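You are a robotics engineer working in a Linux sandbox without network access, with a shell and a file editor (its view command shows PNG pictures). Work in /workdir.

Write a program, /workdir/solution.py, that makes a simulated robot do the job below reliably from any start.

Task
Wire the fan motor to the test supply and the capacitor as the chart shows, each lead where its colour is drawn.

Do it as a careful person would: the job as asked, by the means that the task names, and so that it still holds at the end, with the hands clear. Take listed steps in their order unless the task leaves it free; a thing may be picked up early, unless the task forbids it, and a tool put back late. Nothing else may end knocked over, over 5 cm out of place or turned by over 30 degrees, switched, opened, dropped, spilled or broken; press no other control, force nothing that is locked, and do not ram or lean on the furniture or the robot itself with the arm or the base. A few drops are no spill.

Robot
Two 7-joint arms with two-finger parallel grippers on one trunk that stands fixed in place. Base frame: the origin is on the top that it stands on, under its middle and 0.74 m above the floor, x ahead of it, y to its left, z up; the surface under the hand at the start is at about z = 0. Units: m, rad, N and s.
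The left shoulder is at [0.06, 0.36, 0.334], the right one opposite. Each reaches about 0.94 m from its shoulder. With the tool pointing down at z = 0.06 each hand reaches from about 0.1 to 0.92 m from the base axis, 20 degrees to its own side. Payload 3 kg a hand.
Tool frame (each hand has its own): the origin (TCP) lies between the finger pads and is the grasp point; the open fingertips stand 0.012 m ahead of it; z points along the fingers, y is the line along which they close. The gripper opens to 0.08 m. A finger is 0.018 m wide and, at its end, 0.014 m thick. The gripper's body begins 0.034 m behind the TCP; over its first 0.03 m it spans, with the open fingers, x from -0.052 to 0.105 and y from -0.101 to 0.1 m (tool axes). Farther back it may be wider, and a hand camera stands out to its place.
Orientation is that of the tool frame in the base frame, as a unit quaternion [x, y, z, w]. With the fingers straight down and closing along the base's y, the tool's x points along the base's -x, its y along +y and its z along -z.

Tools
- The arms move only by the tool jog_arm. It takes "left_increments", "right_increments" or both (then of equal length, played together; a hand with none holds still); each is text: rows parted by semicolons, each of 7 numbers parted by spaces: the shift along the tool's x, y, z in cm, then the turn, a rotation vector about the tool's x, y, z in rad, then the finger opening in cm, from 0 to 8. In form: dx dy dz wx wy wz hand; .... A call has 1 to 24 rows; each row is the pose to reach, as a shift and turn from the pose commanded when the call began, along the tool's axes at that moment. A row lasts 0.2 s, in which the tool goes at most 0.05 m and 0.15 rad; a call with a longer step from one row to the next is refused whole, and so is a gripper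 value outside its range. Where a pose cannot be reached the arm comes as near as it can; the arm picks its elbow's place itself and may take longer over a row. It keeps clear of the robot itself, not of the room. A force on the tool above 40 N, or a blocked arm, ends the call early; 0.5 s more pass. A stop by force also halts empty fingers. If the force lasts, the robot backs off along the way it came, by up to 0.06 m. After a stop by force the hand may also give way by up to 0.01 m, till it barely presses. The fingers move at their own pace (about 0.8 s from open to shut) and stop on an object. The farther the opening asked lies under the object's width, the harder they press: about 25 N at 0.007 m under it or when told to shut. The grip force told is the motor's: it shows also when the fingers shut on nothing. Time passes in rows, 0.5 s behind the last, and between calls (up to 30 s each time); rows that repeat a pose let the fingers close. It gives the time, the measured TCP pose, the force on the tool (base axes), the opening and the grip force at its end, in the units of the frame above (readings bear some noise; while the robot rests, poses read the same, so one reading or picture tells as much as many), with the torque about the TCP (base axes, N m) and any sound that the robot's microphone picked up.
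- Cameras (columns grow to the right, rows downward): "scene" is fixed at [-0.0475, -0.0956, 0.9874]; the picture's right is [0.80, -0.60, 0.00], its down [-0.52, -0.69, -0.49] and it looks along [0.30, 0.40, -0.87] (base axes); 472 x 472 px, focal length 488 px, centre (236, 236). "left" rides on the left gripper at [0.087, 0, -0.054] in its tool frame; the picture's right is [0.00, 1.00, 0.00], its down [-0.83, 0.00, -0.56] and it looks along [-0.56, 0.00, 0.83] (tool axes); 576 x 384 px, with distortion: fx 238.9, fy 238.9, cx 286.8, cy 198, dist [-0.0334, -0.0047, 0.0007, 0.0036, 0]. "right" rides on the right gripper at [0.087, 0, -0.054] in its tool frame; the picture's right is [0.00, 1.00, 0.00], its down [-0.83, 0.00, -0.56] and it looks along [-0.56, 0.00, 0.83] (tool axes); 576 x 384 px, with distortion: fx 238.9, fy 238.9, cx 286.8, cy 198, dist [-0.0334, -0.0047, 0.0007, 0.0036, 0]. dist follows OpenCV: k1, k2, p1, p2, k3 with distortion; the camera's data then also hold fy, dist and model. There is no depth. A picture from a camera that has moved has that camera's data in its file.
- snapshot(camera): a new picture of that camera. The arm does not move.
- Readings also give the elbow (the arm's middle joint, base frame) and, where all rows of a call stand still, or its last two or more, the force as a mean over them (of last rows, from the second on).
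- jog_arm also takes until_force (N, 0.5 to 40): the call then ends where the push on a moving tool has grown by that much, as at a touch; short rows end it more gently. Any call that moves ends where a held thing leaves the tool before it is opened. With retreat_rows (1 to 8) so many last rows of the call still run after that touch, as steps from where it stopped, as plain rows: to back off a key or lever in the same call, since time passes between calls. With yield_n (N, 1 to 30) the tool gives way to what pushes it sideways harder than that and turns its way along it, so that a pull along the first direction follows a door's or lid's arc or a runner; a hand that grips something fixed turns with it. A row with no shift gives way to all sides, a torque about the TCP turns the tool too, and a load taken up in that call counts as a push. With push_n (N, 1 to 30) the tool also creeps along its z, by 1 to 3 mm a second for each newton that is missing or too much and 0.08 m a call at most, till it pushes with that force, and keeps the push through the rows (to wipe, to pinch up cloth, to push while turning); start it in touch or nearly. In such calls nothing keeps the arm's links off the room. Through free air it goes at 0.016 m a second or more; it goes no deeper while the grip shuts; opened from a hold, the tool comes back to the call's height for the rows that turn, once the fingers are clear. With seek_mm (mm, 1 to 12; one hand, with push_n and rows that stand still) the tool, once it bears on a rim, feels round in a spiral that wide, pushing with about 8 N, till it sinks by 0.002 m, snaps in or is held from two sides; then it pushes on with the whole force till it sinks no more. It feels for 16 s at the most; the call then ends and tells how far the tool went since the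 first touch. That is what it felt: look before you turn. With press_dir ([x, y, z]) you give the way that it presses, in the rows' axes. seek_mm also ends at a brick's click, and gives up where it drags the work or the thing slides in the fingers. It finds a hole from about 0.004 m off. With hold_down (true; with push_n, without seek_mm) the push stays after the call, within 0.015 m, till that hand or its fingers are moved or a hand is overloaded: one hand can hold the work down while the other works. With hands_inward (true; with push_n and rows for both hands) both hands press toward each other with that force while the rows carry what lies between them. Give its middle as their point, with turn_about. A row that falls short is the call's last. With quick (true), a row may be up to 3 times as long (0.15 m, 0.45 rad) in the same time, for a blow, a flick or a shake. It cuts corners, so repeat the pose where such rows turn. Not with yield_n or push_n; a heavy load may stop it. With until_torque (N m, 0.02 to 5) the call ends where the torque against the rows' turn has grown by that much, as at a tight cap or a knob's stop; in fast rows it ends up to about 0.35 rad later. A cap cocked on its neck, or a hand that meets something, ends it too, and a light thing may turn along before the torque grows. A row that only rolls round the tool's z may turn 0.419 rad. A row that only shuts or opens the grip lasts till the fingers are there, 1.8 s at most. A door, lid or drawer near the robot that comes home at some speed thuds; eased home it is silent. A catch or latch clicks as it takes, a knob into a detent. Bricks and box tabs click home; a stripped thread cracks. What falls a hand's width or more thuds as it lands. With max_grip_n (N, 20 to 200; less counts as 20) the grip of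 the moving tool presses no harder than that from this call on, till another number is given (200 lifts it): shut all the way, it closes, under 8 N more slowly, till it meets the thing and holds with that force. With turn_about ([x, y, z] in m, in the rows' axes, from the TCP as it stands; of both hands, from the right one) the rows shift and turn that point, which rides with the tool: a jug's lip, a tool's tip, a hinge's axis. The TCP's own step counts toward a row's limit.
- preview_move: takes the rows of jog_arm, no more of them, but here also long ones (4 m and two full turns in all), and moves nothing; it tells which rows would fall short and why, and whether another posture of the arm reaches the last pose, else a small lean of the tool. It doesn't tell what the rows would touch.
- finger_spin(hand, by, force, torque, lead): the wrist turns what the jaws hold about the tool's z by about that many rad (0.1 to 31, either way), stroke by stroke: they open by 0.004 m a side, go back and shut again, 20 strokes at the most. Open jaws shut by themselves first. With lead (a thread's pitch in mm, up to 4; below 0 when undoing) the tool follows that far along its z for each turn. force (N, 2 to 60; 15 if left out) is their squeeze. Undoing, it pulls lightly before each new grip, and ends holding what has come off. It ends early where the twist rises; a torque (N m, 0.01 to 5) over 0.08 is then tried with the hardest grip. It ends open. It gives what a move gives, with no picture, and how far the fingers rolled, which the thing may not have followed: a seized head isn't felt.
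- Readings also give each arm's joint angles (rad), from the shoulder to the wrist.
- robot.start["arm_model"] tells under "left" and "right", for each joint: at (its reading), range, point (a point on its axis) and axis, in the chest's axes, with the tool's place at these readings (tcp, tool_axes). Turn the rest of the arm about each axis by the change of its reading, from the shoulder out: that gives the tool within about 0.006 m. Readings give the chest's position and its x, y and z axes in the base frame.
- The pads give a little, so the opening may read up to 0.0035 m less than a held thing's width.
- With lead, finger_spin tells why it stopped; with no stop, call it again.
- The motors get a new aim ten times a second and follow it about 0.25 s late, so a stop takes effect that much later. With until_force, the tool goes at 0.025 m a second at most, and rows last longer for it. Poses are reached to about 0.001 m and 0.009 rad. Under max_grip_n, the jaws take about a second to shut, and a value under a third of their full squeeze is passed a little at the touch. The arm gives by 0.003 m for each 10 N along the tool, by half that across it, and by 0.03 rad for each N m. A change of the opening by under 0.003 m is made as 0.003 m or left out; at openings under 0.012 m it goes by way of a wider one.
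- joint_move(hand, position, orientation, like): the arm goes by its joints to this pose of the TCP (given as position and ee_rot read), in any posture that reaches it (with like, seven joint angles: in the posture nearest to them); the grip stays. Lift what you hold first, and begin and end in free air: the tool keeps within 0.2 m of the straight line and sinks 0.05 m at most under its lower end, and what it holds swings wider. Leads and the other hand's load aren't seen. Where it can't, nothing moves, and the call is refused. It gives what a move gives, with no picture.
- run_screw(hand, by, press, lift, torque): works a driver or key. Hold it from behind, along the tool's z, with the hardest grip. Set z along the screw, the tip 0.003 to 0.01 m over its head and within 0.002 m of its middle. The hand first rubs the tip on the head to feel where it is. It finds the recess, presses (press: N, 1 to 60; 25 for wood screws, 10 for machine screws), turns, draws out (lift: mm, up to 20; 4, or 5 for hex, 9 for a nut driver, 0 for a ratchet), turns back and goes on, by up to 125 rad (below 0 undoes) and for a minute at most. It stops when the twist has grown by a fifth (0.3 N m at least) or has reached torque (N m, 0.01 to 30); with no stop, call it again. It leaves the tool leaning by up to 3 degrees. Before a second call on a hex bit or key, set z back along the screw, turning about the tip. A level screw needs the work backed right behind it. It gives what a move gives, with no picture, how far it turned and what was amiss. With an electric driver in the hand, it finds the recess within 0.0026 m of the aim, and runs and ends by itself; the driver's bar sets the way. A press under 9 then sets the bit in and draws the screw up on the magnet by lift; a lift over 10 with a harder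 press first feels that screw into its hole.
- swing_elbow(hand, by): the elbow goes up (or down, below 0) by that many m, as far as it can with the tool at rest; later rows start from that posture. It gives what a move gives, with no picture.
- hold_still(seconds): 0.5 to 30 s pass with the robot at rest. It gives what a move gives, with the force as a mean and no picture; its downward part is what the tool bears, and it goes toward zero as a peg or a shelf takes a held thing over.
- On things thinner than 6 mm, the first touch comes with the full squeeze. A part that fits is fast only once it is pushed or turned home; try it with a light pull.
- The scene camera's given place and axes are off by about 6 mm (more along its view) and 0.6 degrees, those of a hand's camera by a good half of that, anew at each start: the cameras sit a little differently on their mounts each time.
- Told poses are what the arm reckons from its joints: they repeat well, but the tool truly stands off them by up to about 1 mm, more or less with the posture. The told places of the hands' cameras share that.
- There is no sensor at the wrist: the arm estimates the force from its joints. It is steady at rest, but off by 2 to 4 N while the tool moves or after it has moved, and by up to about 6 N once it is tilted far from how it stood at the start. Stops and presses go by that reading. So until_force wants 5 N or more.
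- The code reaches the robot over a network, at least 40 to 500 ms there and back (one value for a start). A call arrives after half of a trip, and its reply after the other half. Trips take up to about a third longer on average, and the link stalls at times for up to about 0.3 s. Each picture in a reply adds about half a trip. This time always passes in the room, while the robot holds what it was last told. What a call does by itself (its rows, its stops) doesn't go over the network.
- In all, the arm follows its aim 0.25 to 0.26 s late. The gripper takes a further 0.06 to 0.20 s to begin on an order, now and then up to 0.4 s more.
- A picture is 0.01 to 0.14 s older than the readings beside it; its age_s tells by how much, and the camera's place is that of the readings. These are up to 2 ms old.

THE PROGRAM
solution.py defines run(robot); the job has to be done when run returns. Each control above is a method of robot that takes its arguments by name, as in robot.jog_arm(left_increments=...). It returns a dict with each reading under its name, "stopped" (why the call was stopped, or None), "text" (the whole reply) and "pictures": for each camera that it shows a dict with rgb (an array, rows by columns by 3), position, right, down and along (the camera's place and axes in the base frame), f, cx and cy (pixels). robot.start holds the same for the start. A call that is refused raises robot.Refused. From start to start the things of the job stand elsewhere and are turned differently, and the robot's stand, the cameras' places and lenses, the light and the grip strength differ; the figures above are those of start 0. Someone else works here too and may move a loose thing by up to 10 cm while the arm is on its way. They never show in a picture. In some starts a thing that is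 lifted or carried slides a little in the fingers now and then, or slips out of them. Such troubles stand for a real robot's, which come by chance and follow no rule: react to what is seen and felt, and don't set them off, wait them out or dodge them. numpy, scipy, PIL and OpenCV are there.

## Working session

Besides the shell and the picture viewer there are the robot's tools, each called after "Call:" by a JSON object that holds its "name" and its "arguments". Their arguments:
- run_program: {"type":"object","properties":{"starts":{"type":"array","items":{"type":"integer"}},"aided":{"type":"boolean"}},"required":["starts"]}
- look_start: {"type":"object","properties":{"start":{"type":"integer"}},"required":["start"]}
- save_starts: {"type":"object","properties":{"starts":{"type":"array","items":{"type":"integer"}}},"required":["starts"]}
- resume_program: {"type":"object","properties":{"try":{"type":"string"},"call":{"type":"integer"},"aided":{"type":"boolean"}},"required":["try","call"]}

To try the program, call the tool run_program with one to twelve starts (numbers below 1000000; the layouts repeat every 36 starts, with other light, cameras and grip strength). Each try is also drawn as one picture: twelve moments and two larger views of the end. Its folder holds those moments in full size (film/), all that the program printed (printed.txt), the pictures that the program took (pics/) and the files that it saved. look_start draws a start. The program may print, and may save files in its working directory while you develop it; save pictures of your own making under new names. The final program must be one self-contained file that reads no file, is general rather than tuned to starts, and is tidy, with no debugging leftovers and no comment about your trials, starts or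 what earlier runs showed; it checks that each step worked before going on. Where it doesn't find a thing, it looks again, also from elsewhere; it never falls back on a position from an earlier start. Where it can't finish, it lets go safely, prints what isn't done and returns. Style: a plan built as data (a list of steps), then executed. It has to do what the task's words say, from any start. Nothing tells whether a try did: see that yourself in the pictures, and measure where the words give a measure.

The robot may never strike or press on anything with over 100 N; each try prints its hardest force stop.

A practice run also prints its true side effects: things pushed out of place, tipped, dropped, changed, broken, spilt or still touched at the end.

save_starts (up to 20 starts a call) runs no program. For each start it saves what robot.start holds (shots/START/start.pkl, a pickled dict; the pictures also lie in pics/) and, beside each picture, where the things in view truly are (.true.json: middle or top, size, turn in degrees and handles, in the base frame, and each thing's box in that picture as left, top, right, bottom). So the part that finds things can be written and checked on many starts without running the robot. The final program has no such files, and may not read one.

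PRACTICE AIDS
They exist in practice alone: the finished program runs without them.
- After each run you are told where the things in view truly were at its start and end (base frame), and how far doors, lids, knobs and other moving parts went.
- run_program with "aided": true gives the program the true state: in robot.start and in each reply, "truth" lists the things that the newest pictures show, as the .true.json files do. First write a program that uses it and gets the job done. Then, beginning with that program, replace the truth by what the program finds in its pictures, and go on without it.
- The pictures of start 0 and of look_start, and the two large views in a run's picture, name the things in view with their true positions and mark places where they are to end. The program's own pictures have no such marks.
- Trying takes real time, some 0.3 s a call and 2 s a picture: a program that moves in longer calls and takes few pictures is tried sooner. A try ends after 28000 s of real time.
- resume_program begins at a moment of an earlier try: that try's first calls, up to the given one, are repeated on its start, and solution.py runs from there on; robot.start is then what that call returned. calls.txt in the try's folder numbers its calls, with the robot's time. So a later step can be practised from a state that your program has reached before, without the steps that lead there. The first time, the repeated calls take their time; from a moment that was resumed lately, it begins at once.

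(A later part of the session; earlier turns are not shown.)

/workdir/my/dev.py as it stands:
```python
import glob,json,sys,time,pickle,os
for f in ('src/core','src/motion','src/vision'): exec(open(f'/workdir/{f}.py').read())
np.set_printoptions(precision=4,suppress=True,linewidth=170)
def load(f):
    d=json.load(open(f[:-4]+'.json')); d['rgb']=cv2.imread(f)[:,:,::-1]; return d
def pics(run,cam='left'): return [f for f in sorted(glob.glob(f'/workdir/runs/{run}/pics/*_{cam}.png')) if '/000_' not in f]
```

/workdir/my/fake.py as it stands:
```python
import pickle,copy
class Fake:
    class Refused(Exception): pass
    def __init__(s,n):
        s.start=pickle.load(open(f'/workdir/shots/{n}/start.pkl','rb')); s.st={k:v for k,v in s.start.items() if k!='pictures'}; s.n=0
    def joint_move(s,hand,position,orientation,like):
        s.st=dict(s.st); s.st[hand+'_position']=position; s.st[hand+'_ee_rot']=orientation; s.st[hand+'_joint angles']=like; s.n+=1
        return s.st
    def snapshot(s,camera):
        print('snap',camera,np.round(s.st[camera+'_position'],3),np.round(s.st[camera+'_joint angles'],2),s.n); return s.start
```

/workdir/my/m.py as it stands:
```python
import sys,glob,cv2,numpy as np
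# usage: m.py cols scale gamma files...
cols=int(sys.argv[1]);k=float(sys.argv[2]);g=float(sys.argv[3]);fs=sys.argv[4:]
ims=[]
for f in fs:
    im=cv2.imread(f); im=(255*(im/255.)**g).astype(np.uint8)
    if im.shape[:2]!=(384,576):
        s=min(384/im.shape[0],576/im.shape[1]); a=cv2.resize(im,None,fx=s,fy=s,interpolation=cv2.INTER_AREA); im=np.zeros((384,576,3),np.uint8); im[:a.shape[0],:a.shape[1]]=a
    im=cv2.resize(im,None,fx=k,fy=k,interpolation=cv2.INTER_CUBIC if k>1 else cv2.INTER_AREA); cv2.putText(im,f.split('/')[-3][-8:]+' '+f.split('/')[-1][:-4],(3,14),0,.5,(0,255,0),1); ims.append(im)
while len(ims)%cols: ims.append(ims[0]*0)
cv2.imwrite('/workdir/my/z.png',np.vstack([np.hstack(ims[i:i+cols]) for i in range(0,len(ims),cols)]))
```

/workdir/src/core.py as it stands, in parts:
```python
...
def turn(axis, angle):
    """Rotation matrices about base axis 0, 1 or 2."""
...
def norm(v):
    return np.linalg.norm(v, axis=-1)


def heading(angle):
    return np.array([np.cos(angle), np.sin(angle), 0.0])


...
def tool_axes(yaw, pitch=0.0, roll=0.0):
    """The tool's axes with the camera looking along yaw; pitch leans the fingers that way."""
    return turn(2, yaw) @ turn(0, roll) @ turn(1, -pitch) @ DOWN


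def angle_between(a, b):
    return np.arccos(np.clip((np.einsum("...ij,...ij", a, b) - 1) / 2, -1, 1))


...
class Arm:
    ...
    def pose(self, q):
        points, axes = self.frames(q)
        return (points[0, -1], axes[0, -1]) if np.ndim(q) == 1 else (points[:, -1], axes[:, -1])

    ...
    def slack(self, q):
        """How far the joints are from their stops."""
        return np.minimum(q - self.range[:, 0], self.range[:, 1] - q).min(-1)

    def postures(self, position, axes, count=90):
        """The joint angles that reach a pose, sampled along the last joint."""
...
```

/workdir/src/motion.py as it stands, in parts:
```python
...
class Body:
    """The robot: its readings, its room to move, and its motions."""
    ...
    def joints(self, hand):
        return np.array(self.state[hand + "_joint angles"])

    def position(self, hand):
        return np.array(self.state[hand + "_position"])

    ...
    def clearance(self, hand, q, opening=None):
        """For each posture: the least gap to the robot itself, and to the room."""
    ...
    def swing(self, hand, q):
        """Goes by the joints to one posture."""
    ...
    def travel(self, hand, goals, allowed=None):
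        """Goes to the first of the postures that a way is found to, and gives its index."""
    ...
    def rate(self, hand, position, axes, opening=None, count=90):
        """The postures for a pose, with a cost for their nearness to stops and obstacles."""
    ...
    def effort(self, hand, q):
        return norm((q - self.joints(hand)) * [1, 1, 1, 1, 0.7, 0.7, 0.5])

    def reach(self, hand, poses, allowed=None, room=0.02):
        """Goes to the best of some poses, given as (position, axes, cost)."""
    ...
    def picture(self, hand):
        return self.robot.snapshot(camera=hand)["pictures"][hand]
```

View /workdir/my/z.png

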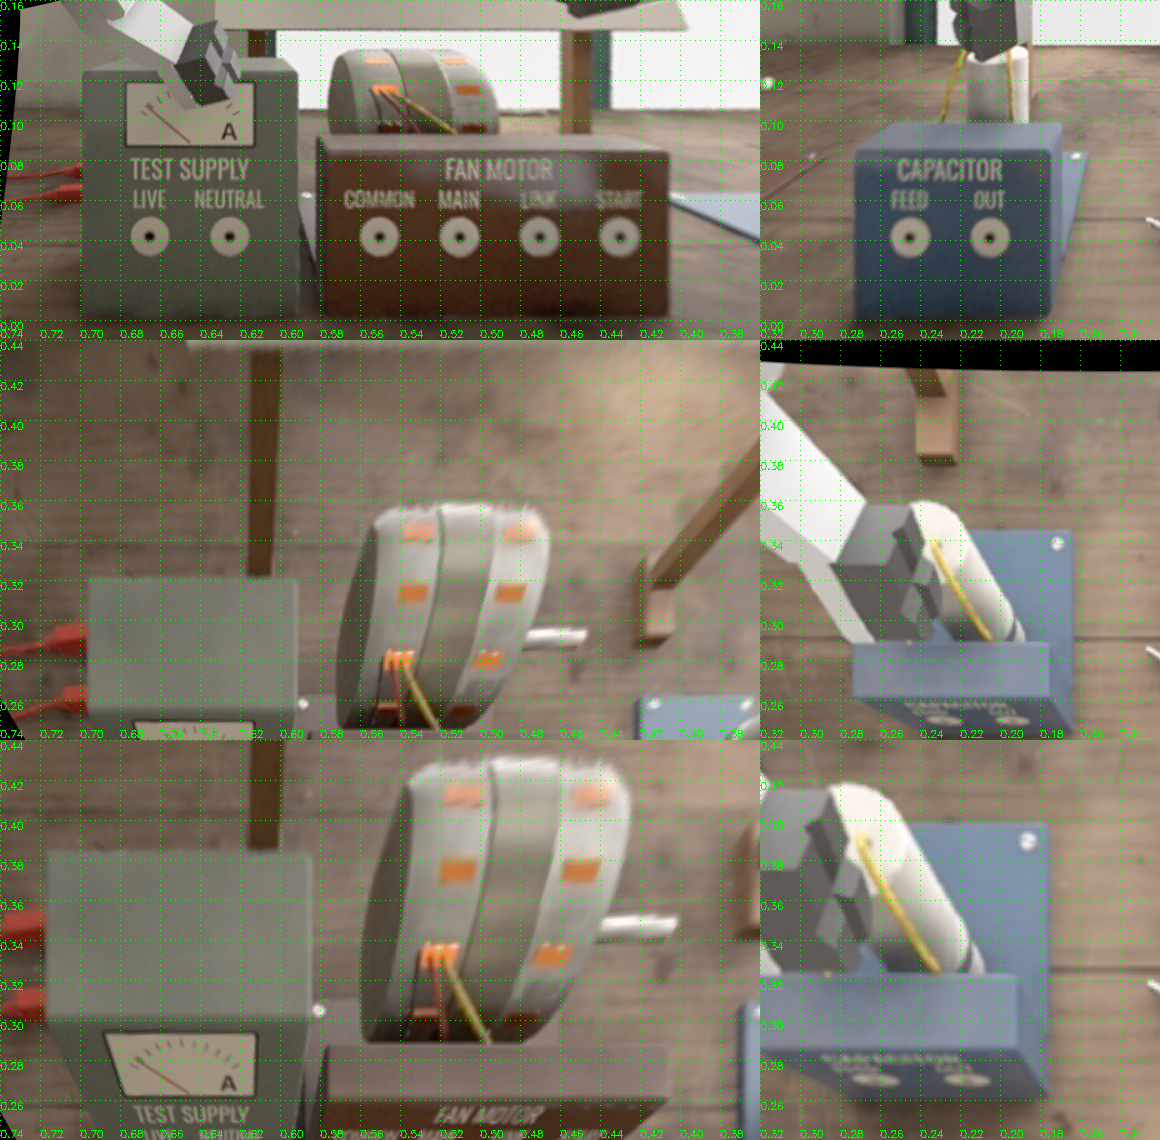

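```bash
cd /workdir
cat > my/feas.py <<'E'
exec(open('/workdir/my/dev.py').read()); exec(open('/workdir/my/fake.py').read())
S=dict(LIVE=.665,NEUT=.625,COMM=.55,MAIN=.51,LINK=.47,START=.43,FEED=.245,OUT=.205)
def boxes(ox,oy):
    o=(.26+ox,oy,0)
    return [Box((0,.59,0),(.078,.70,.126),o),Box((0,.405,0),(.028,.58,.086),o),Box((.04,.465,0),(.13,.56,.128),o),Box((.078,.41,0.07),(.094,.47,.095),o),Box((0,.175,0),(.028,.273,.086),o),Box((.025,.2,0),(.075,.25,.117),o),
      Box((0,.17,-.02),(.3,.73,.0),(.41+ox,oy,.14),turn(1,-np.radians(68)))]
def hold(th,flip,g=.018):
    h=.012*np.cos(th)+.009*abs(np.sin(th))-.005
    return np.array([-g-h*np.tan(th),0,h]),turn(1,-th)@DOWN@turn(2,PI*flip)
if __name__=='__main__':
  b=Body(Fake(0)); b.state=dict(b.state)
  for off in ((0,0),(0,-.05),(-.05,.05),(-.05,0),(-.05,-.05)):
    b.obstacles=boxes(*off); print('OFF',off)
    for name in ('MAIN','LINK','START','FEED','OUT'):
      for h in HANDS:
        res=[]
        for park in ([[0,-.5,0,2.3,0,1.3,0]] if h=='left' else [[a,-.6,0,1.5,0,1.3,0] for a in (0,-.5)]):
          b.state[HANDS[h=='left']+'_joint angles']=park
          for flip in (0,1):
            for th in (0,10,18,25):
              for ph in range(-40,41,10):
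                t,R=hold(np.radians(th),flip); Rp=turn(0,np.radians(ph)); sc=[]
                for d in (0,.022):
                    q=b.arms[h].postures(np.array([.26+off[0]-d,S[name]+off[1],.042])+Rp@t,Rp@R)
                    if not len(q): break
                    own,room=b.clearance(h,q,.013); sl=b.arms[h].slack(q); s=np.min([own,room*6,sl*.25],0); i=s.argmax(); sc.append((s[i],own[i],room[i],sl[i]))
                else: res.append((min(sc),flip,th,ph,park[0]))
        res.sort(reverse=True)
        for flip in (0,1):
            r=[x for x in res if x[1]==flip and x[0][0]>-.01][:4]
            if r: print('  ',name,h,'f',flip,' | '.join('th%d ph%d own%d room%d sl%.2f'%(x[2],x[3],x[0][1]*1000,x[0][2]*1000,x[0][3])+(' pk%.1f'%x[4] if h=='right' else '') for x in r))
E
export OMP_NUM_THREADS=1; time python3 my/feas.py
```

```text
OFF (0, 0)
   MAIN left f 0 th25 ph-20 own71 room21 sl0.26 | th18 ph-10 own64 room17 sl0.25 | th18 ph-20 own86 room9 sl0.23 | th25 ph-10 own50 room25 sl0.21
   LINK left f 0 th10 ph-10 own45 room8 sl0.20 | th18 ph-20 own42 room13 sl0.18 | th25 ph-20 own34 room21 sl0.17 | th25 ph-30 own47 room5 sl0.15
   LINK right f 1 th10 ph30 own5 room5 sl0.23 pk0.0 | th10 ph30 own2 room5 sl0.47 pk-0.5
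   START left f 0 th10 ph-20 own19 room3 sl0.20 | th0 ph0 own20 room3 sl0.11 | th10 ph-10 own14 room8 sl0.12 | th18 ph-30 own12 room8 sl0.18
   START left f 1 th0 ph40 own34 room2 sl0.21 | th10 ph-10 own33 room2 sl0.17 | th10 ph0 own29 room15 sl0.05 | th10 ph10 own5 room14 sl0.00
   START right f 0 th0 ph20 own-3 room1 sl0.30 pk0.0 | th0 ph20 own-3 room1 sl0.30 pk-0.5 | th0 ph10 own-6 room0 sl0.35 pk0.0 | th0 ph10 own-6 room0 sl0.35 pk-0.5
   START right f 1 th10 ph40 own18 room11 sl0.59 pk0.0 | th0 ph40 own34 room2 sl0.55 pk0.0 | th0 ph40 own34 room2 sl0.55 pk-0.5 | th10 ph40 own14 room11 sl0.08 pk-0.5
   FEED left f 0 th18 ph20 own29 room13 sl0.12 | th18 ph10 own28 room17 sl0.15 | th25 ph10 own18 room25 sl0.14 | th10 ph-40 own15 room5 sl0.07
   FEED left f 1 th10 ph-40 own17 room2 sl0.07 | th0 ph-40 own59 room0 sl0.24 | th25 ph10 own11 room0 sl0.05 | th0 ph-30 own40 room0 sl0.20
   FEED right f 0 th25 ph30 own31 room17 sl0.56 pk0.0 | th25 ph30 own31 room17 sl0.56 pk-0.5 | th25 ph20 own38 room12 sl0.05 pk0.0 | th25 ph20 own38 room12 sl0.05 pk-0.5
   FEED right f 1 th10 ph-20 own9 room2 sl0.40 pk0.0 | th25 ph10 own-1 room5 sl0.02 pk0.0 | th0 ph-30 own6 room0 sl0.39 pk0.0 | th0 ph-40 own-2 room3 sl0.08 pk0.0
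   OUT left f 0 th18 ph10 own43 room17 sl0.21 | th10 ph40 own42 room6 sl0.24 | th18 ph40 own64 room13 sl0.16 | th25 ph40 own35 room12 sl0.14
   OUT left f 1 th10 ph40 own86 room7 sl0.17 | th18 ph40 own46 room13 sl0.17 | th25 ph40 own35 room12 sl0.16 | th25 ph10 own22 room7 sl0.16
   OUT right f 0 th18 ph30 own85 room11 sl0.49 pk0.0 | th18 ph30 own85 room11 sl0.49 pk-0.5 | th18 ph40 own64 room13 sl0.32 pk0.0 | th18 ph40 own64 room13 sl0.32 pk-0.5
   OUT right f 1 th25 ph20 own70 room15 sl0.79 pk-0.5 | th25 ph20 own70 room15 sl0.62 pk0.0 | th18 ph30 own94 room11 sl0.28 pk0.0 | th18 ph30 own94 room11 sl0.28 pk-0.5
OFF (0, -0.05)
   MAIN left f 0 th10 ph-10 own37 room8 sl0.18 | th18 ph-20 own33 room13 sl0.17 | th25 ph-30 own28 room17 sl0.16 | th25 ph-20 own25 room21 sl0.17
   LINK left f 0 th0 ph0 own13 room3 sl0.09 | th10 ph-20 own12 room3 sl0.17 | th10 ph-10 own8 room8 sl0.06 | th18 ph-30 own4 room8 sl0.18
   LINK left f 1 th10 ph30 own3 room5 sl0.03 | th18 ph30 own-9 room13 sl0.00
   LINK right f 0 th0 ph10 own-4 room-1 sl0.16 pk0.0 | th0 ph10 own4 room-1 sl0.43 pk-0.5
   LINK right f 1 th10 ph30 own14 room5 sl0.68 pk0.0 | th10 ph20 own8 room3 sl0.18 pk0.0 | th18 ph40 own1 room4 sl0.37 pk0.0 | th18 ph40 own1 room4 sl0.37 pk-0.5
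   START left f 0 th0 ph0 own-5 room2 sl0.05 | th0 ph40 own-6 room0 sl0.04 | th0 ph30 own-7 room3 sl0.19 | th0 ph10 own-7 room0 sl0.12
   START left f 1 th10 ph30 own18 room8 sl0.09 | th18 ph30 own8 room18 sl0.07 | th0 ph40 own0 room5 sl0.02 | th10 ph40 own13 room0 sl0.05
   START right f 1 th10 ph30 own17 room8 sl0.34 pk0.0 | th10 ph40 own16 room11 sl0.27 pk0.0 | th10 ph40 own16 room11 sl0.27 pk-0.5 | th0 ph40 own37 room2 sl0.17 pk0.0
   FEED left f 0 th18 ph0 own39 room20 sl0.16 | th18 ph10 own34 room17 sl0.22 | th25 ph0 own25 room28 sl0.11 | th18 ph20 own20 room13 sl0.10
   FEED left f 1 th10 ph-20 own43 room2 sl0.07 | th25 ph0 own32 room2 sl0.17 | th10 ph-40 own9 room8 sl0.04 | th0 ph-40 own20 room0 sl0.19
   FEED right f 0 th25 ph20 own68 room21 sl0.18 pk0.0 | th25 ph20 own68 room21 sl0.18 pk-0.5 | th25 ph30 own64 room5 sl0.56 pk0.0 | th25 ph30 own64 room5 sl0.56 pk-0.5
   FEED right f 1 th10 ph-30 own13 room7 sl0.39 pk0.0 | th10 ph-20 own12 room2 sl0.69 pk0.0 | th0 ph-40 own11 room0 sl0.35 pk0.0 | th25 ph10 own17 room0 sl0.81 pk0.0
   OUT left f 0 th18 ph40 own60 room13 sl0.24 | th18 ph0 own78 room9 sl0.28 | th10 ph30 own79 room8 sl0.20 | th25 ph0 own46 room28 sl0.22
   OUT left f 1 th18 ph40 own62 room13 sl0.33 | th18 ph30 own63 room16 sl0.19 | th10 ph40 own72 room7 sl0.41 | th10 ph30 own87 room6 sl0.20
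   OUT right f 0 th18 ph30 own63 room15 sl0.51 pk0.0 | th18 ph30 own63 room15 sl0.51 pk-0.5 | th18 ph40 own62 room13 sl0.26 pk0.0 | th18 ph40 own62 room13 sl0.26 pk-0.5
   OUT right f 1 th18 ph30 own63 room16 sl0.53 pk0.0 | th18 ph30 own63 room16 sl0.53 pk-0.5 | th18 ph40 own62 room13 sl0.26 pk0.0 | th18 ph40 own62 room13 sl0.26 pk-0.5
OFF (-0.05, 0.05)
   MAIN left f 0 th25 ph-10 own72 room25 sl0.28 | th18 ph-10 own90 room11 sl0.29 | th18 ph0 own51 room20 sl0.22 | th10 ph0 own83 room8 sl0.21
   LINK left f 0 th10 ph-10 own69 room8 sl0.24 | th25 ph-20 own52 room21 sl0.19 | th18 ph-10 own46 room17 sl0.20 | th18 ph-20 own58 room13 sl0.18
   START left f 0 th25 ph-30 own34 room17 sl0.12 | th18 ph-20 own28 room13 sl0.15 | th10 ph-10 own28 room8 sl0.12 | th10 ph-20 own51 room3 sl0.21
   START left f 1 th10 ph-10 own41 room2 sl0.18 | th25 ph-10 own7 room16 sl0.13 | th10 ph0 own5 room15 sl0.03 | th0 ph40 own4 room5 sl0.04
   FEED left f 0 th10 ph20 own-2 room3 sl0.08 | th18 ph30 own-8 room8 sl0.11
   FEED left f 1 th0 ph-30 own-3 room2 sl0.06 | th0 ph-40 own-8 room3 sl0.07
   OUT left f 0 th10 ph30 own22 room8 sl0.08 | th10 ph40 own20 room7 sl0.07 | th18 ph40 own31 room13 sl0.05 | th18 ph20 own10 room13 sl0.06
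   OUT left f 1 th10 ph30 own23 room6 sl0.08 | th10 ph40 own18 room7 sl0.07 | th10 ph20 own20 room2 sl0.18 | th18 ph40 own29 room13 sl0.05
   OUT right f 0 th10 ph40 own34 room7 sl0.14 pk0.0 | th10 ph40 own34 room7 sl0.14 pk-0.5 | th10 ph30 own29 room8 sl0.56 pk0.0 | th10 ph30 own29 room8 sl0.56 pk-0.5
   OUT right f 1 th10 ph40 own40 room7 sl0.30 pk0.0 | th10 ph40 own40 room7 sl0.30 pk-0.5 | th18 ph40 own33 room13 sl0.53 pk0.0 | th18 ph40 own33 room13 sl0.53 pk-0.5
OFF (-0.05, 0)
   MAIN left f 0 th18 ph-20 own51 room13 sl0.20 | th10 ph-10 own63 room7 sl0.26 | th25 ph-20 own44 room21 sl0.19 | th18 ph-10 own38 room17 sl0.16
   LINK left f 0 th25 ph-30 own26 room17 sl0.12 | th10 ph-10 own23 room8 sl0.10 | th18 ph-20 own22 room13 sl0.13 | th10 ph-20 own42 room3 sl0.21
   START left f 0 th10 ph-20 own1 room3 sl0.02 | th18 ph-30 own-3 room8 sl0.11 | th0 ph0 own-7 room3 sl0.01 | th18 ph-20 own-7 room13 sl0.05
   START left f 1 th0 ph40 own-7 room5 sl0.08 | th10 ph-10 own-8 room3 sl0.01
   FEED left f 0 th18 ph10 own15 room17 sl0.11 | th18 ph20 own7 room13 sl0.06 | th10 ph10 own6 room0 sl0.09 | th10 ph20 own41 room0 sl0.23
   FEED left f 1 th0 ph-40 own27 room0 sl0.08 | th25 ph10 own14 room0 sl0.10
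   FEED right f 0 th25 ph30 own20 room17 sl0.24 pk0.0 | th25 ph30 own20 room17 sl0.24 pk-0.5 | th18 ph20 own15 room13 sl0.09 pk0.0 | th18 ph20 own15 room13 sl0.09 pk-0.5
   FEED right f 1 th25 ph10 own-6 room5 sl0.68 pk-0.5
   OUT left f 0 th10 ph40 own35 room7 sl0.14 | th18 ph10 own23 room17 sl0.16 | th25 ph10 own19 room12 sl0.15 | th18 ph30 own21 room11 sl0.06
   OUT left f 1 th10 ph40 own39 room7 sl0.14 | th25 ph10 own19 room4 sl0.16 | th18 ph30 own20 room11 sl0.07 | th25 ph30 own16 room24 sl0.07
   OUT right f 0 th10 ph30 own79 room8 sl0.49 pk0.0 | th10 ph30 own79 room8 sl0.49 pk-0.5 | th10 ph40 own70 room6 sl0.41 pk0.0 | th10 ph40 own70 room6 sl0.41 pk-0.5
   OUT right f 1 th18 ph20 own44 room7 sl0.42 pk0.0 | th18 ph20 own44 room7 sl0.42 pk-0.5 | th10 ph40 own49 room7 sl0.20 pk0.0 | th10 ph40 own49 room7 sl0.20 pk-0.5
OFF (-0.05, -0.05)
   MAIN left f 0 th10 ph-20 own33 room3 sl0.17 | th10 ph-10 own19 room8 sl0.10 | th25 ph-30 own16 room17 sl0.07 | th18 ph-20 own16 room13 sl0.11
   LINK left f 0 th10 ph-20 own-6 room3 sl0.03
   FEED left f 0 th18 ph0 own18 room20 sl0.11 | th18 ph10 own18 room17 sl0.16 | th25 ph0 own17 room28 sl0.15 | th25 ph10 own16 room12 sl0.17
   FEED left f 1 th25 ph0 own13 room2 sl0.08 | th25 ph10 own11 room0 sl0.20 | th0 ph-40 own4 room3 sl0.05
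   FEED right f 0 th25 ph20 own36 room21 sl0.16 pk0.0 | th25 ph20 own36 room21 sl0.16 pk-0.5 | th18 ph20 own66 room9 sl0.11 pk0.0 | th18 ph20 own66 room9 sl0.11 pk-0.5
   FEED right f 1 th25 ph10 own17 room0 sl0.86 pk0.0 | th25 ph10 own17 room0 sl0.86 pk-0.5 | th25 ph0 own1 room2 sl0.28 pk-0.5 | th0 ph-30 own1 room0 sl0.41 pk0.0
   OUT left f 0 th18 ph0 own43 room20 sl0.21 | th10 ph30 own44 room8 sl0.16 | th10 ph40 own35 room7 sl0.18 | th18 ph-10 own29 room17 sl0.11
   OUT left f 1 th10 ph30 own46 room6 sl0.16 | th10 ph40 own35 room7 sl0.34 | th18 ph20 own16 room7 sl0.07 | th10 ph20 own15 room2 sl0.06
   OUT right f 0 th10 ph30 own46 room8 sl0.62 pk0.0 | th10 ph30 own46 room8 sl0.62 pk-0.5 | th10 ph40 own35 room7 sl0.28 pk0.0 | th10 ph40 own35 room7 sl0.28 pk-0.5
   OUT right f 1 th10 ph30 own46 room6 sl0.43 pk0.0 | th10 ph30 own46 room6 sl0.43 pk-0.5 | th10 ph40 own35 room7 sl0.19 pk0.0 | th10 ph40 own35 room7 sl0.19 pk-0.5
real	0m35.437s
user	0m33.698s
sys	0m1.731s
```

```bash
cd /workdir
cat >> src/motion.py <<'E'

    def jog(self, hand, poses, opening=None, **options):
        """Plays poses, given in the base frame, as the rows of one call."""
        if opening is not None:
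            self.opening[hand] = opening
        here, axes = self.position(hand), self.axes(hand)
        rows = [np.r_[(p - here) @ axes * 100, Rotation.from_matrix(axes.T @ r).as_rotvec(), self.opening[hand] * 100]
                for p, r in poses]
        options[hand + "_increments"] = "; ".join(" ".join(f"{value:.4f}" for value in row) for row in rows)
        self.state = self.robot.jog_arm(**options)
        return self.state

    def glide(self, hand, position, axes=None, step=0.02, opening=None, **options):
        """Moves the tool along a straight line."""
        here, now = self.position(hand), self.axes(hand)
        spin = Rotation.from_matrix(now.T @ (now if axes is None else axes)).as_rotvec()
        count = min(int(max(norm(position - here) / step, norm(spin) / (5 * step))) + 1, 24)
        return self.jog(hand, [(here + (position - here) * t, now @ Rotation.from_rotvec(spin * t).as_matrix())
                               for t in np.arange(1, count + 1) / count], opening, **options)

    def grip(self, hand, opening, **options):
        return self.jog(hand, [(self.position(hand), self.axes(hand))], opening, **options)
E
cat > my/exp.py <<'E'
rad=np.radians
S=dict(LIVE=.665,NEUT=.625,COMM=.55,MAIN=.51,LINK=.47,START=.43,FEED=.245,OUT=.205)
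def boxes(ox,oy):
    o=(.26+ox,oy,0)
    return [Box((0,.59,0),(.078,.70,.126),o),Box((0,.405,0),(.028,.58,.086),o),Box((.04,.465,0),(.13,.56,.128),o),Box((.078,.41,0.07),(.094,.47,.095),o),Box((0,.175,0),(.028,.273,.086),o),Box((.025,.2,0),(.075,.25,.117),o),
      Box((0,.17,-.02),(.3,.73,.0),(.41+ox,oy,.14),turn(1,-np.radians(68))),Box((-1,1.02,0),(1,1.2,2)),Box((.17,-.8,0),(.8,-.13,.15)),Box((.4,-.8,0),(.8,-.1,.27))]
def hold(th,flip=0,g=.018):
    h=.012*np.cos(th)+.009*abs(np.sin(th))-.005
    return np.array([-g-h*np.tan(th),0,h]),turn(1,-th)@DOWN@turn(2,PI*flip)
def show(b,h,tag):
    s=b.state; t=[l for l in s['text'].split('\n') if not l.startswith(('left_','right_','chest','time','left joints','right joints'))]
    print(tag,s['time_s'],s[h+'_position'],'F',s[h+'_ft_force'],'w',s[h+'_gripper_width'],s[h+'_grasp_force'],'q',np.round(b.joints(h),2).tolist(),s['stopped'],t)
def plugs(b,c,h='left'):
    r=b.robot.snapshot(camera=h)
    out=[]
    for t in r['truth']:
        if t['name']==c+' plug':
            print('  T',{k:v for k,v in t.items() if k in('centre','yaw','tilt')})
            d=heading(rad(t.get('yaw',0)+90)); out.append((np.array(t['centre'])*[1,1,0]+[0,0,.0065]+.012*d,np.arctan2(d[1],d[0])))
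    return out
def goto_pair(b,h,tight,pre,R,opening,allowed=None):
    q,c=b.rate(h,tight,R,opening); q2,c2=b.rate(h,pre,R,opening)
    cc=c[:,None]+c2[None]+3*np.abs(q[:,None]-q2[None]).max(2)+.3*b.effort(h,q2)[None]
    j=cc.min(0).argmin(); print('   cost',cc.min().round(2),q2[j].round(2),np.round(b.clearance(h,q2[j],opening),3).ravel())
    b.travel(h,[q2[j]],allowed)
def pick(b,h,front,yaw,th,g=.018,flip=0):
    t,R=hold(th,flip,g); P=turn(2,yaw); p=front+P@t; R=P@R
    b.grip(h,.034)
    goto_pair(b,h,p,p+[0,0,.05],R,.034); b.picture(h)
    b.glide(h,p+[0,0,.005],R,step=.012);b.glide(h,p,R); show(b,h,'down'); b.picture(h)
    b.grip(h,0.0); show(b,h,'grip'); b.picture(h)
    b.glide(h,p+[0,0,.06],R); show(b,h,'up'); b.picture(h)
def insert(b,h,name,th,ph,g=.018,flip=0,off=(0,0,0),mode='seek',back=.024):
    t,R=hold(th,flip,g); P=turn(0,ph); home=np.array([.26,S[name],.042])+P@t+off; R=P@R
    b.opening[h]=0
    goto_pair(b,h,home-[.03,0,0],home-[back,0,-.015],R,.013,lambda p,a:(p[:,2]<.25)&(a[:,2,2]<-.5))
    b.glide(h,home-[back,0,0],R);b.glide(h,home-[back,0,0],R); show(b,h,'pre'); print('   home',home); b.picture(h); b.robot.snapshot(camera='scene')
    d=(EX@b.axes(h)).tolist()
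    if mode=='seek':
        b.jog(h,[(b.position(h),b.axes(h))]*3,push_n=25,seek_mm=4,press_dir=d); show(b,h,'seek')
    else:
        b.glide(h,home+[.004,0,0],R,step=.002,until_force=25); show(b,h,'push')
    b.picture(h)
    b.state=b.robot.hold_still(seconds=.5); show(b,h,'still')
    b.grip(h,.022); show(b,h,'open')
    b.glide(h,b.position(h)-.05*b.axes(h)[:,2]); show(b,h,'away'); b.picture(h)
    b.glide(h,b.position(h)+[-.01,0.02,.08]); b.robot.snapshot(camera='scene')
def run(robot):
    b=Body(robot); b.obstacles=boxes(0,0); h='left'
    b.reach('right',[(np.array([.4,-.2,.42]),DOWN,0)])
    b.reach(h,[(np.array([.2,.72,.25]),DOWN,0)])
    P=plugs(b,'black'); P.sort(key=lambda p:-p[0][0])
    pick(b,h,*P[0],rad(18)); plugs(b,'black')
    insert(b,h,'COMM',rad(18),rad(-5))
    b.reach(h,[(np.array([.2,.72,.25]),DOWN,0)])
    P=plugs(b,'black'); P.sort(key=lambda p:p[0][0])
    pick(b,h,*P[0],rad(18))
    insert(b,h,'NEUT',rad(18),0,mode='push',back=.026)
    b.reach(h,[(np.array([.2,.72,.25]),DOWN,0)]);  plugs(b,'black')
E
cat > solution.py <<'E'
for f in ('src/core','src/motion','src/vision','my/exp'): exec(open(f'/workdir/{f}.py').read())
E
```

```text
(no output)
```

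Call:
{"name": "run_program", "arguments": {"starts": [5], "aided": true}}

```text
start 5: the program ran to its end; ended at 81 s after 64 calls; force stops 0; side effects: none; picture: runs/008_start5/film.png
truly, at the start (base frame, m): black patch lead middle [0.111, 0.849, 0.003]; black plug middle [0.102, 0.735, 0.007], turned -171.0 degrees; black plug middle [0.154, 0.744, 0.007], turned -171.0 degrees; red patch lead middle [0.399, 0.865, 0.003]; red plug middle [0.39, 0.751, 0.007], turned -171.0 degrees; red plug middle [0.442, 0.759, 0.007], turned -171.0 degrees; blue patch lead middle [0.264, -0.008, 0.003]; blue plug middle [0.3, 0.1, 0.007], turned -32.0 degrees; blue plug middle [0.344, 0.073, 0.007], turned -32.0 degrees
truly, at the end (base frame, m): black patch lead middle [0.164, 0.612, 0.027]; black plug middle [0.222, 0.632, 0.007], turned -156.0 degrees; black plug middle [0.248, 0.55, 0.042], turned -90.0 degrees; red patch lead middle [0.399, 0.865, 0.003]; red plug middle [0.39, 0.751, 0.007], turned -171.0 degrees; red plug middle [0.442, 0.759, 0.007], turned -171.0 degrees; blue patch lead middle [0.264, -0.008, 0.003]; blue plug middle [0.3, 0.1, 0.007], turned -32.0 degrees; blue plug middle [0.344, 0.073, 0.007], turned -32.0 degrees; slot wedge middle [0.246, -0.185, 0.039], turned -90.0 degrees; slot wedge middle [0.246, -0.221, 0.039], turned -90.0 degrees; slot wedge middle [0.246, -0.257, 0.039], turned -90.0 degrees; slot wedge middle [0.246, -0.293, 0.039], turned -90.0 degrees; slot wedge middle [0.246, -0.329, 0.039], turned -90.0 degrees; slot wedge middle [0.246, -0.365, 0.039], turned -90.0 degrees
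8, 2.75, -2.32, -0.12, 0.93] stopped in row 3 (left hand): it sank and bears again, or is held from two sides; the commanded pose is now the measured one ['the left tool went since the first touch: [0.0061, -0.0001, 0.0003]', 'heard: snap', 'stopped in row 3 (left hand): it sank and bears again, or is held from two sides; the commanded pose is now the measured one']
still 35.6 [0.2389, 0.5509, 0.0519] F [-1.4, -1.1, 1.9] w 0.0122 35.1 q [-1.96, 0.4, 0.58, 2.75, -2.32, -0.12, 0.93] None []
open 36.6 [0.2389, 0.5509, 0.0518] F [-1.2, -0.9, 1.8] w 0.0221 0.0 q [-1.96, 0.4, 0.58, 2.75, -2.32, -0.12, 0.93] None []
away 37.8 [0.2242, 0.5545, 0.0997] F [-0.4, 0.5, -0.3] w 0.0221 0.1 q [-1.83, 0.16, 0.45, 2.78, -2.35, -0.34, 1.01] None []
  T {'centre': [0.142, 0.705, 0.007], 'yaw': 158.0, 'tilt': 90}
  T {'centre': [0.248, 0.55, 0.042], 'yaw': -90.0, 'tilt': 89}
   cost 3.27 [ 0.39 -0.86 -1.87  2.53 -1.06  1.09 -2.52] [0.112 0.013]
down 55.2 [0.1459, 0.7135, 0.0159] F [-0.6, -0.5, -0.5] w 0.034 0.0 q [0.52, -0.92, -2.04, 2.48, -1.18, 1.02, -2.47] None []
grip 56.6 [0.1458, 0.7135, 0.0159] F [-0.7, -0.6, -0.4] w 0.0122 34.9 q [0.52, -0.92, -2.04, 2.48, -1.18, 1.02, -2.47] None []
up 57.9 [0.145, 0.7127, 0.0759] F [-1.5, -1.7, -1.3] w 0.0122 35.3 q [0.37, -0.83, -1.83, 2.54, -1.03, 1.1, -2.54] None []
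   cost 2.92 [ 0.85 -0.53 -1.9   2.67  2.13 -0.25 -3.28] [0.113 0.011]
pre 67.7 [0.2128, 0.6253, 0.0508] F [-3.7, 0.1, 1.5] w 0.0122 34.7 q [0.97, -0.48, -1.99, 2.72, 1.95, -0.17, -3.06] None []
   home [0.23901274 0.625      0.05119383]
push 70.7 [0.2199, 0.6252, 0.0523] F [-7.5, -0.2, 4.3] w 0.0122 34.5 q [0.99, -0.49, -1.98, 2.71, 1.94, -0.19, -3.03] stopped in row 11 (left hand): the force on the tool changed by as much as was asked; the commanded pose now lies on the row's line, as far along as the tool got ["stopped in row 11 (left hand): the force on the tool changed by as much as was asked; the commanded pose now lies on the row's line, as far along as the tool got"]
still 72.0 [0.2196, 0.6259, 0.0517] F [-6.9, -0.4, 4.6] w 0.0122 34.7 q [1.0, -0.47, -2.0, 2.71, 1.93, -0.16, -3.02] None []
open 73.4 [0.2198, 0.6259, 0.052] F [-1.7, -0.2, -0.3] w 0.0221 0.1 q [0.99, -0.47, -1.99, 2.72, 1.93, -0.17, -3.02] None []
away 74.6 [0.2058, 0.6261, 0.0984] F [-1.3, 0.3, -0.6] w 0.0221 0.1 q [0.6, -0.68, -1.64, 2.71, 2.02, -0.45, -3.21] None []
  T {'centre': [0.222, 0.632, 0.007], 'yaw': -156.0, 'tilt': 90}
  T {'centre': [0.248, 0.55, 0.042], 'yaw': -90.0, 'tilt': 90}
```

```bash
cd /workdir; head -22 runs/008_start5/printed.txt | cut -c1-260; python3 my/m.py 4 0.75 0.7 $(ls runs/008_start5/pics/*.png | grep -v 000_ | tail -n +2 | sed -n '1,9p;10p;14,19p')
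```

```text
  T {'centre': [0.102, 0.735, 0.007], 'yaw': -171.0, 'tilt': 90}
  T {'centre': [0.154, 0.744, 0.007], 'yaw': -171.0, 'tilt': 90}
   cost 2.46 [-0.87  0.31 -0.47  2.49  0.4   0.71 -3.09] [0.136 0.054]
down 11.1 [0.153, 0.7529, 0.016] F [-1.8, -0.8, 1.0] w 0.0336 0.0 q [-0.92, 0.46, -0.38, 2.45, 0.52, 0.62, -3.18] None []
grip 12.4 [0.1528, 0.753, 0.0161] F [-1.6, -0.9, 1.1] w 0.0122 35.0 q [-0.92, 0.46, -0.38, 2.45, 0.52, 0.62, -3.18] None []
up 13.8 [0.1528, 0.7518, 0.0757] F [-1.5, -0.5, -1.0] w 0.0122 34.9 q [-0.87, 0.27, -0.47, 2.5, 0.37, 0.74, -3.07] None []
  T {'centre': [0.102, 0.735, 0.007], 'yaw': -171.0, 'tilt': 90}
  T {'centre': [0.154, 0.743, 0.066], 'yaw': -171.0, 'tilt': 90}
   cost 2.42 [-2.1   0.36  0.68  2.75 -2.56 -0.18  1.14] [0.076 0.02 ]
DBG refused left [-2.15, 0.02, 0.66, 2.81, -2.49, -0.23, 0.76] [-1.497, 0.145, 0.08, 2.653, -1.066, 0.339, -1.155] [[0.063], [0.061]] it found no way there; nothing moved
DBG swing off left [-0.   -0.01 -0.05  0.03  0.16  0.   -0.21] None
pre 27.0 [0.2154, 0.551, 0.0518] F [-0.8, -1.2, 1.4] w 0.0122 35.4 q [-2.07, 0.4, 0.6, 2.77, -2.4, -0.13, 0.92] None []
   home [0.23901274 0.5508013  0.05115885]
seek 34.4 [0.2389, 0.551, 0.0519] F [-1.5, -1.1, 2.2] w 0.0122 34.3 q [-1.96, 0.4, 0.58, 2.75, -2.32, -0.12, 0.93] stopped in row 3 (left hand): it sank and bears again, or is held from two sides; the commanded pose is now the measured one ['the left tool went
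still 35.6 [0.2389, 0.5509, 0.0519] F [-1.4, -1.1, 1.9] w 0.0122 35.1 q [-1.96, 0.4, 0.58, 2.75, -2.32, -0.12, 0.93] None []
open 36.6 [0.2389, 0.5509, 0.0518] F [-1.2, -0.9, 1.8] w 0.0221 0.0 q [-1.96, 0.4, 0.58, 2.75, -2.32, -0.12, 0.93] None []
away 37.8 [0.2242, 0.5545, 0.0997] F [-0.4, 0.5, -0.3] w 0.0221 0.1 q [-1.83, 0.16, 0.45, 2.78, -2.35, -0.34, 1.01] None []
  T {'centre': [0.142, 0.705, 0.007], 'yaw': 158.0, 'tilt': 90}
  T {'centre': [0.248, 0.55, 0.042], 'yaw': -90.0, 'tilt': 89}
   cost 3.27 [ 0.39 -0.86 -1.87  2.53 -1.06  1.09 -2.52] [0.112 0.013]
down 55.2 [0.1459, 0.7135, 0.0159] F [-0.6, -0.5, -0.5] w 0.034 0.0 q [0.52, -0.92, -2.04, 2.48, -1.18, 1.02, -2.47] None []
grip 56.6 [0.1458, 0.7135, 0.0159] F [-0.7, -0.6, -0.4] w 0.0122 34.9 q [0.52, -0.92, -2.04, 2.48, -1.18, 1.02, -2.47] None []
```

View /workdir/my/z.png

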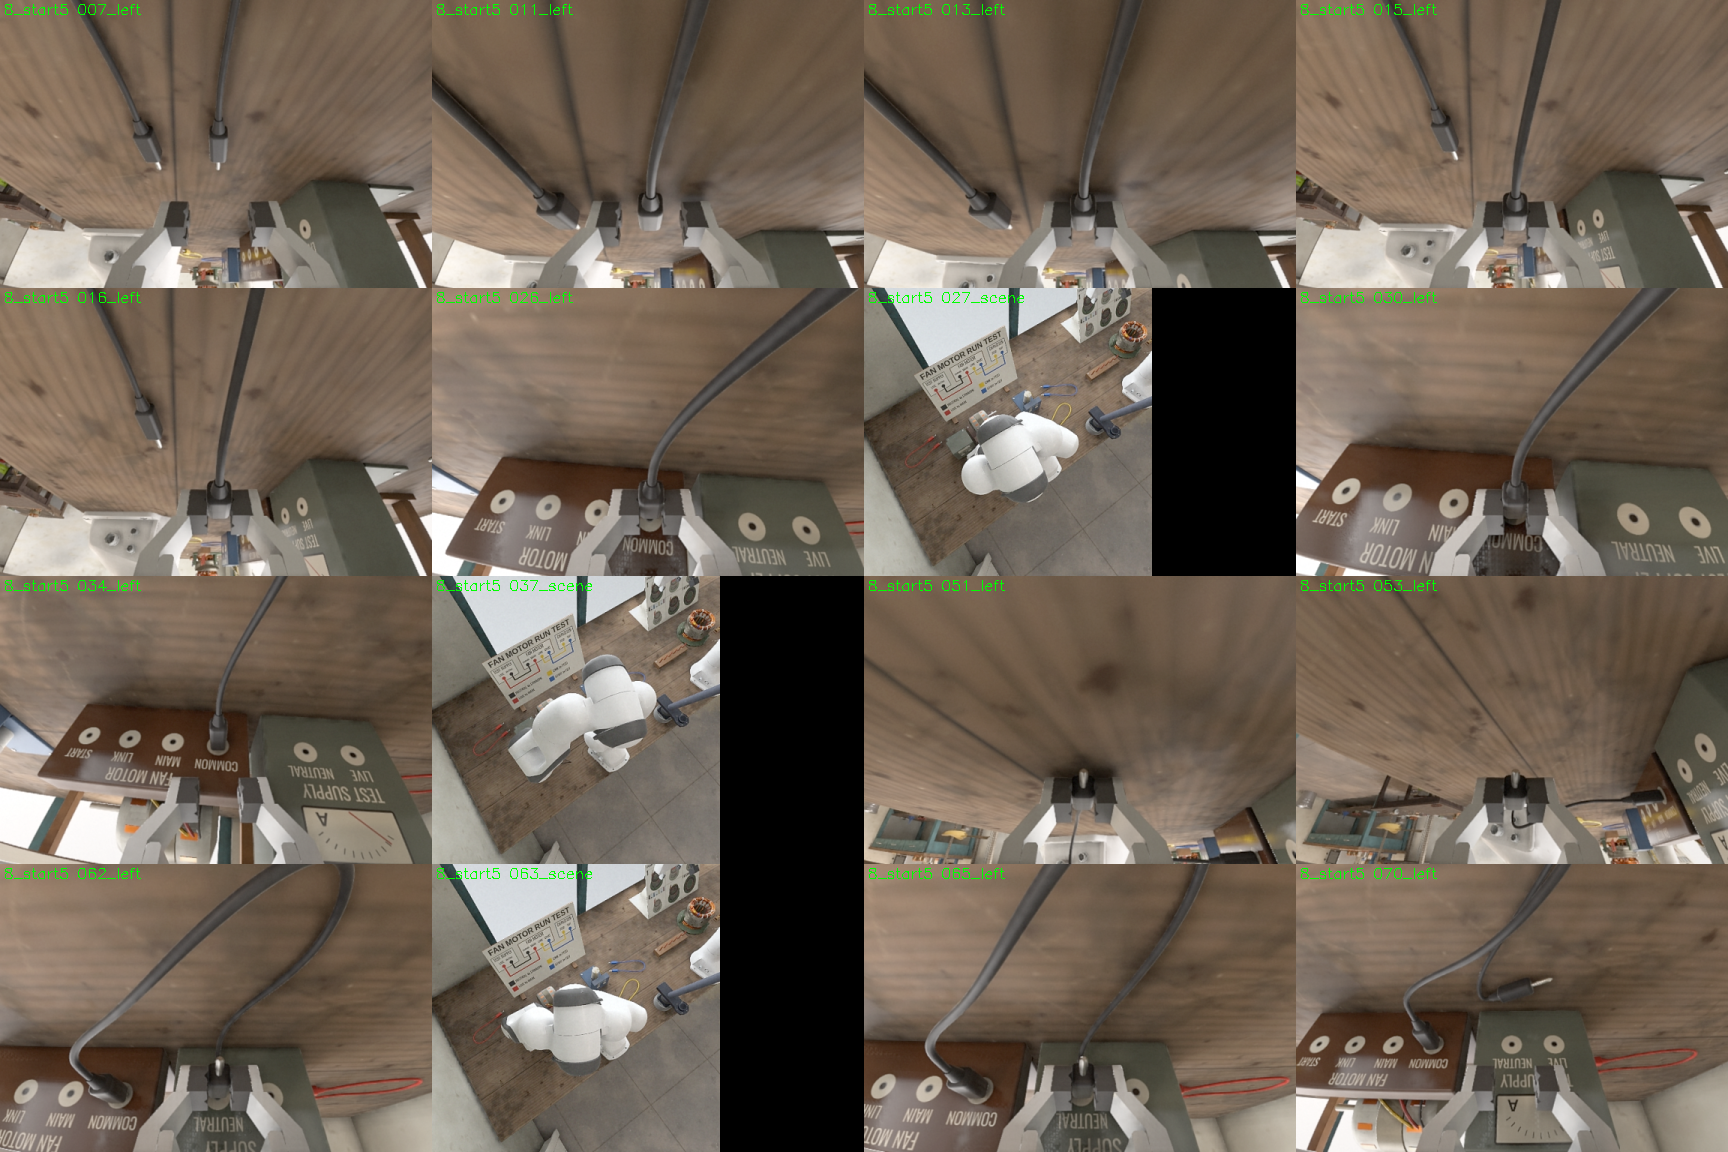

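```bash
cd /workdir
python3 - <<'E'
s=open('my/exp.py').read()
i=s.index("def run(robot):")
s=s[:i]+'''def run(robot):
    b=Body(robot); b.obstacles=boxes(0,0); h='left'
    b.reach('right',[(np.array([.4,-.2,.42]),DOWN,0)])
    b.reach(h,[(np.array([.2,.72,.25]),DOWN,0)])
    P=plugs(b,'black'); P.sort(key=lambda p:-p[0][0])
    pick(b,h,*P[0],rad(25))
    keep=b.obstacles[0]; b.obstacles[0]=Box((.275,.59,0),(.34,.7,.126))
    insert(b,h,'NEUT',rad(25),0)
    b.obstacles[0]=keep
    b.reach(h,[(np.array([.3,.1,.25]),DOWN,0)])
    P=plugs(b,'blue'); P.sort(key=lambda p:-p[0][0])
    pick(b,h,*P[0],rad(15))
    insert(b,h,'START',rad(15),rad(-25))
    b.reach('right',[(np.array([.3,.1,.25]),tool_axes(1.57),0)]); plugs(b,'blue','right')
'''
s=s.replace("s['stopped'],t)","[x[:90] for x in t])")
open('my/exp.py','w').write(s)
E
```

```text
(no output)
```

Call:
{"name": "run_program", "arguments": {"starts": [5], "aided": true}}

```text
start 5: the program crashed; ended at 22 s after 17 calls; force stops 0; side effects: rt black lead b is still touched; picture: runs/009_start5/film.png
truly, at the start (base frame, m): black patch lead middle [0.111, 0.849, 0.003]; black plug middle [0.102, 0.735, 0.007], turned -171.0 degrees; black plug middle [0.154, 0.744, 0.007], turned -171.0 degrees; red patch lead middle [0.399, 0.865, 0.003]; red plug middle [0.39, 0.751, 0.007], turned -171.0 degrees; red plug middle [0.442, 0.759, 0.007], turned -171.0 degrees; blue patch lead middle [0.264, -0.008, 0.003]; blue plug middle [0.3, 0.1, 0.007], turned -32.0 degrees; blue plug middle [0.344, 0.073, 0.007], turned -32.0 degrees
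truly, at the end (base frame, m): black patch lead middle [0.059, 0.768, 0.02]; black plug middle [0.127, 0.691, 0.007], turned -120.0 degrees; black plug middle [0.176, 0.738, 0.031], turned -107.0 degrees; red patch lead middle [0.399, 0.865, 0.003]; red plug middle [0.39, 0.751, 0.007], turned -171.0 degrees; red plug middle [0.442, 0.759, 0.007], turned -171.0 degrees; yellow patch lead middle [0.159, 0.1, 0.003]; blue patch lead middle [0.264, -0.008, 0.003]; blue plug middle [0.3, 0.1, 0.007], turned -32.0 degrees; blue plug middle [0.344, 0.073, 0.007], turned -32.0 degrees; slot wedge middle [0.246, -0.185, 0.039], turned -90.0 degrees; slot wedge middle [0.246, -0.221, 0.039], turned -90.0 degrees; slot wedge middle [0.246, -0.257, 0.039], turned -90.0 degrees; slot wedge middle [0.246, -0.293, 0.039], turned -90.0 degrees; slot wedge middle [0.246, -0.329, 0.039], turned -90.0 degrees; slot wedge middle [0.246, -0.365, 0.039], turned -90.0 degrees
  T {'centre': [0.102, 0.735, 0.007], 'yaw': -171.0, 'tilt': 90}
  T {'centre': [0.154, 0.744, 0.007], 'yaw': -171.0, 'tilt': 90}
   cost 2.38 [-1.15  0.33 -0.22  2.4   0.29  0.86 -3.03] [0.146 0.054]
down 11.2 [0.1526, 0.7544, 0.0164] F [-1.5, -0.3, 0.9] w 0.0336 0.0 q [-1.18, 0.46, -0.18, 2.38, 0.35, 0.74, -3.08] []
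grip 12.6 [0.1525, 0.7542, 0.016] F [-1.4, -0.4, 0.9] w 0.0122 35.2 q [-1.18, 0.46, -0.18, 2.38, 0.35, 0.74, -3.08] []
up 14.1 [0.1525, 0.7541, 0.0761] F [-2.4, -0.6, -0.7] w 0.0122 34.9 q [-1.16, 0.3, -0.22, 2.41, 0.28, 0.87, -3.02] []
   cost 1.57 [-2.25  0.48  0.65  2.65 -2.29 -0.2   0.64] [0.116 0.033]
DBG refused left [-2.25, 0.48, 0.65, 2.65, -2.29, -0.2, 0.64] [-1.773, 0.323, 0.218, 2.538, -0.983, 0.314, -1.206] [[0.116], [0.033]] it found no way there; nothing moved
DBG refused left [-2.25, 0.48, 0.65, 2.65, -2.29, -0.2, 0.64] [-1.95, 0.391, 0.368, 2.595, -1.616, 0.026, -0.297] [[0.116], [0.033]] it found no way there; nothing moved
Traceback (most recent call last):
  File "<string>", line 55, in run
  File "<string>", line 36, in insert
  File "<string>", line 25, in goto_pair
  File "<string>", line 135, in travel
<run_path>.Trouble: the left arm found no way
```

```bash
cd /workdir; cat > my/exp2.py <<'E'
def run(robot):
    b=Body(robot); b.obstacles=boxes(0,0); h='left'; A=b.arms[h]
    b.reach('right',[(np.array([.4,-.2,.42]),DOWN,0)])
    b.grip(h,.013)
    def near(p,R):
        q,c=b.rate(h,np.array(p),R,count=300); return q[np.argmin(b.effort(h,q)+.2*c)]
    b.reach(h,[(np.array([.15,.85,.1]),DOWN,0)])
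    for z in (.05,.035,.025,.018,.1):
        print('z',z,b.swing(h,near([.15,.85,z],DOWN)))
    b.reach(h,[(np.array([.17,.645,.07]),DOWN,0)])
    for x in (.185,.195,.203,.17):
        print('x',x,b.swing(h,near([x,.645,.07],DOWN)))
    b.reach(h,[(np.array([.2,.72,.2]),DOWN,0)])
    q0=np.array([-1.773, 0.323, 0.218, 2.538, -0.983, 0.314, -1.206]);q1=np.array([-2.25, 0.48, 0.65, 2.65, -2.29, -0.2, 0.64])
    b.travel(h,[q0]); print(A.pose(np.linspace(q0,q1,6))[0].round(3).tolist())
    print('whole',b.swing(h,q1))
    for q in np.linspace(b.joints(h),q1,4)[1:]: print('part',b.swing(h,q))
    b.glide(h,b.position(h)+[-.02,0,.1])
    for th,ph in ((15,-25),(10,-10),(18,-30)):
      try:
        t,R=hold(rad(th)); P=turn(0,rad(ph)); home=np.array([.26,.43,.042])+P@t; R=P@R
        goto_pair(b,h,home-[.022,0,0],home-[.005,0,0],R,.013); show(b,h,'at')
        for d in (.015,.025,.03,.035,.04,.045):
            b.glide(h,home-[d,0,0],R); show(b,h,'back %.3f'%d); print('     err',((b.position(h)-home+[d,0,0])*1000).round(1),angle_between(b.axes(h),R).round(3),np.round(b.clearance(h,b.joints(h)),3).ravel())
            if norm(b.position(h)-home+[d,0,0])>.003: break
        b.glide(h,home+[0,.05,.1],R)
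      except Trouble as e: print(e)
E
cat > solution.py <<'E'
for f in ('src/core','src/motion','src/vision','my/exp','my/exp2'): exec(open(f'/workdir/{f}.py').read())
E
```

```text
(no output)
```

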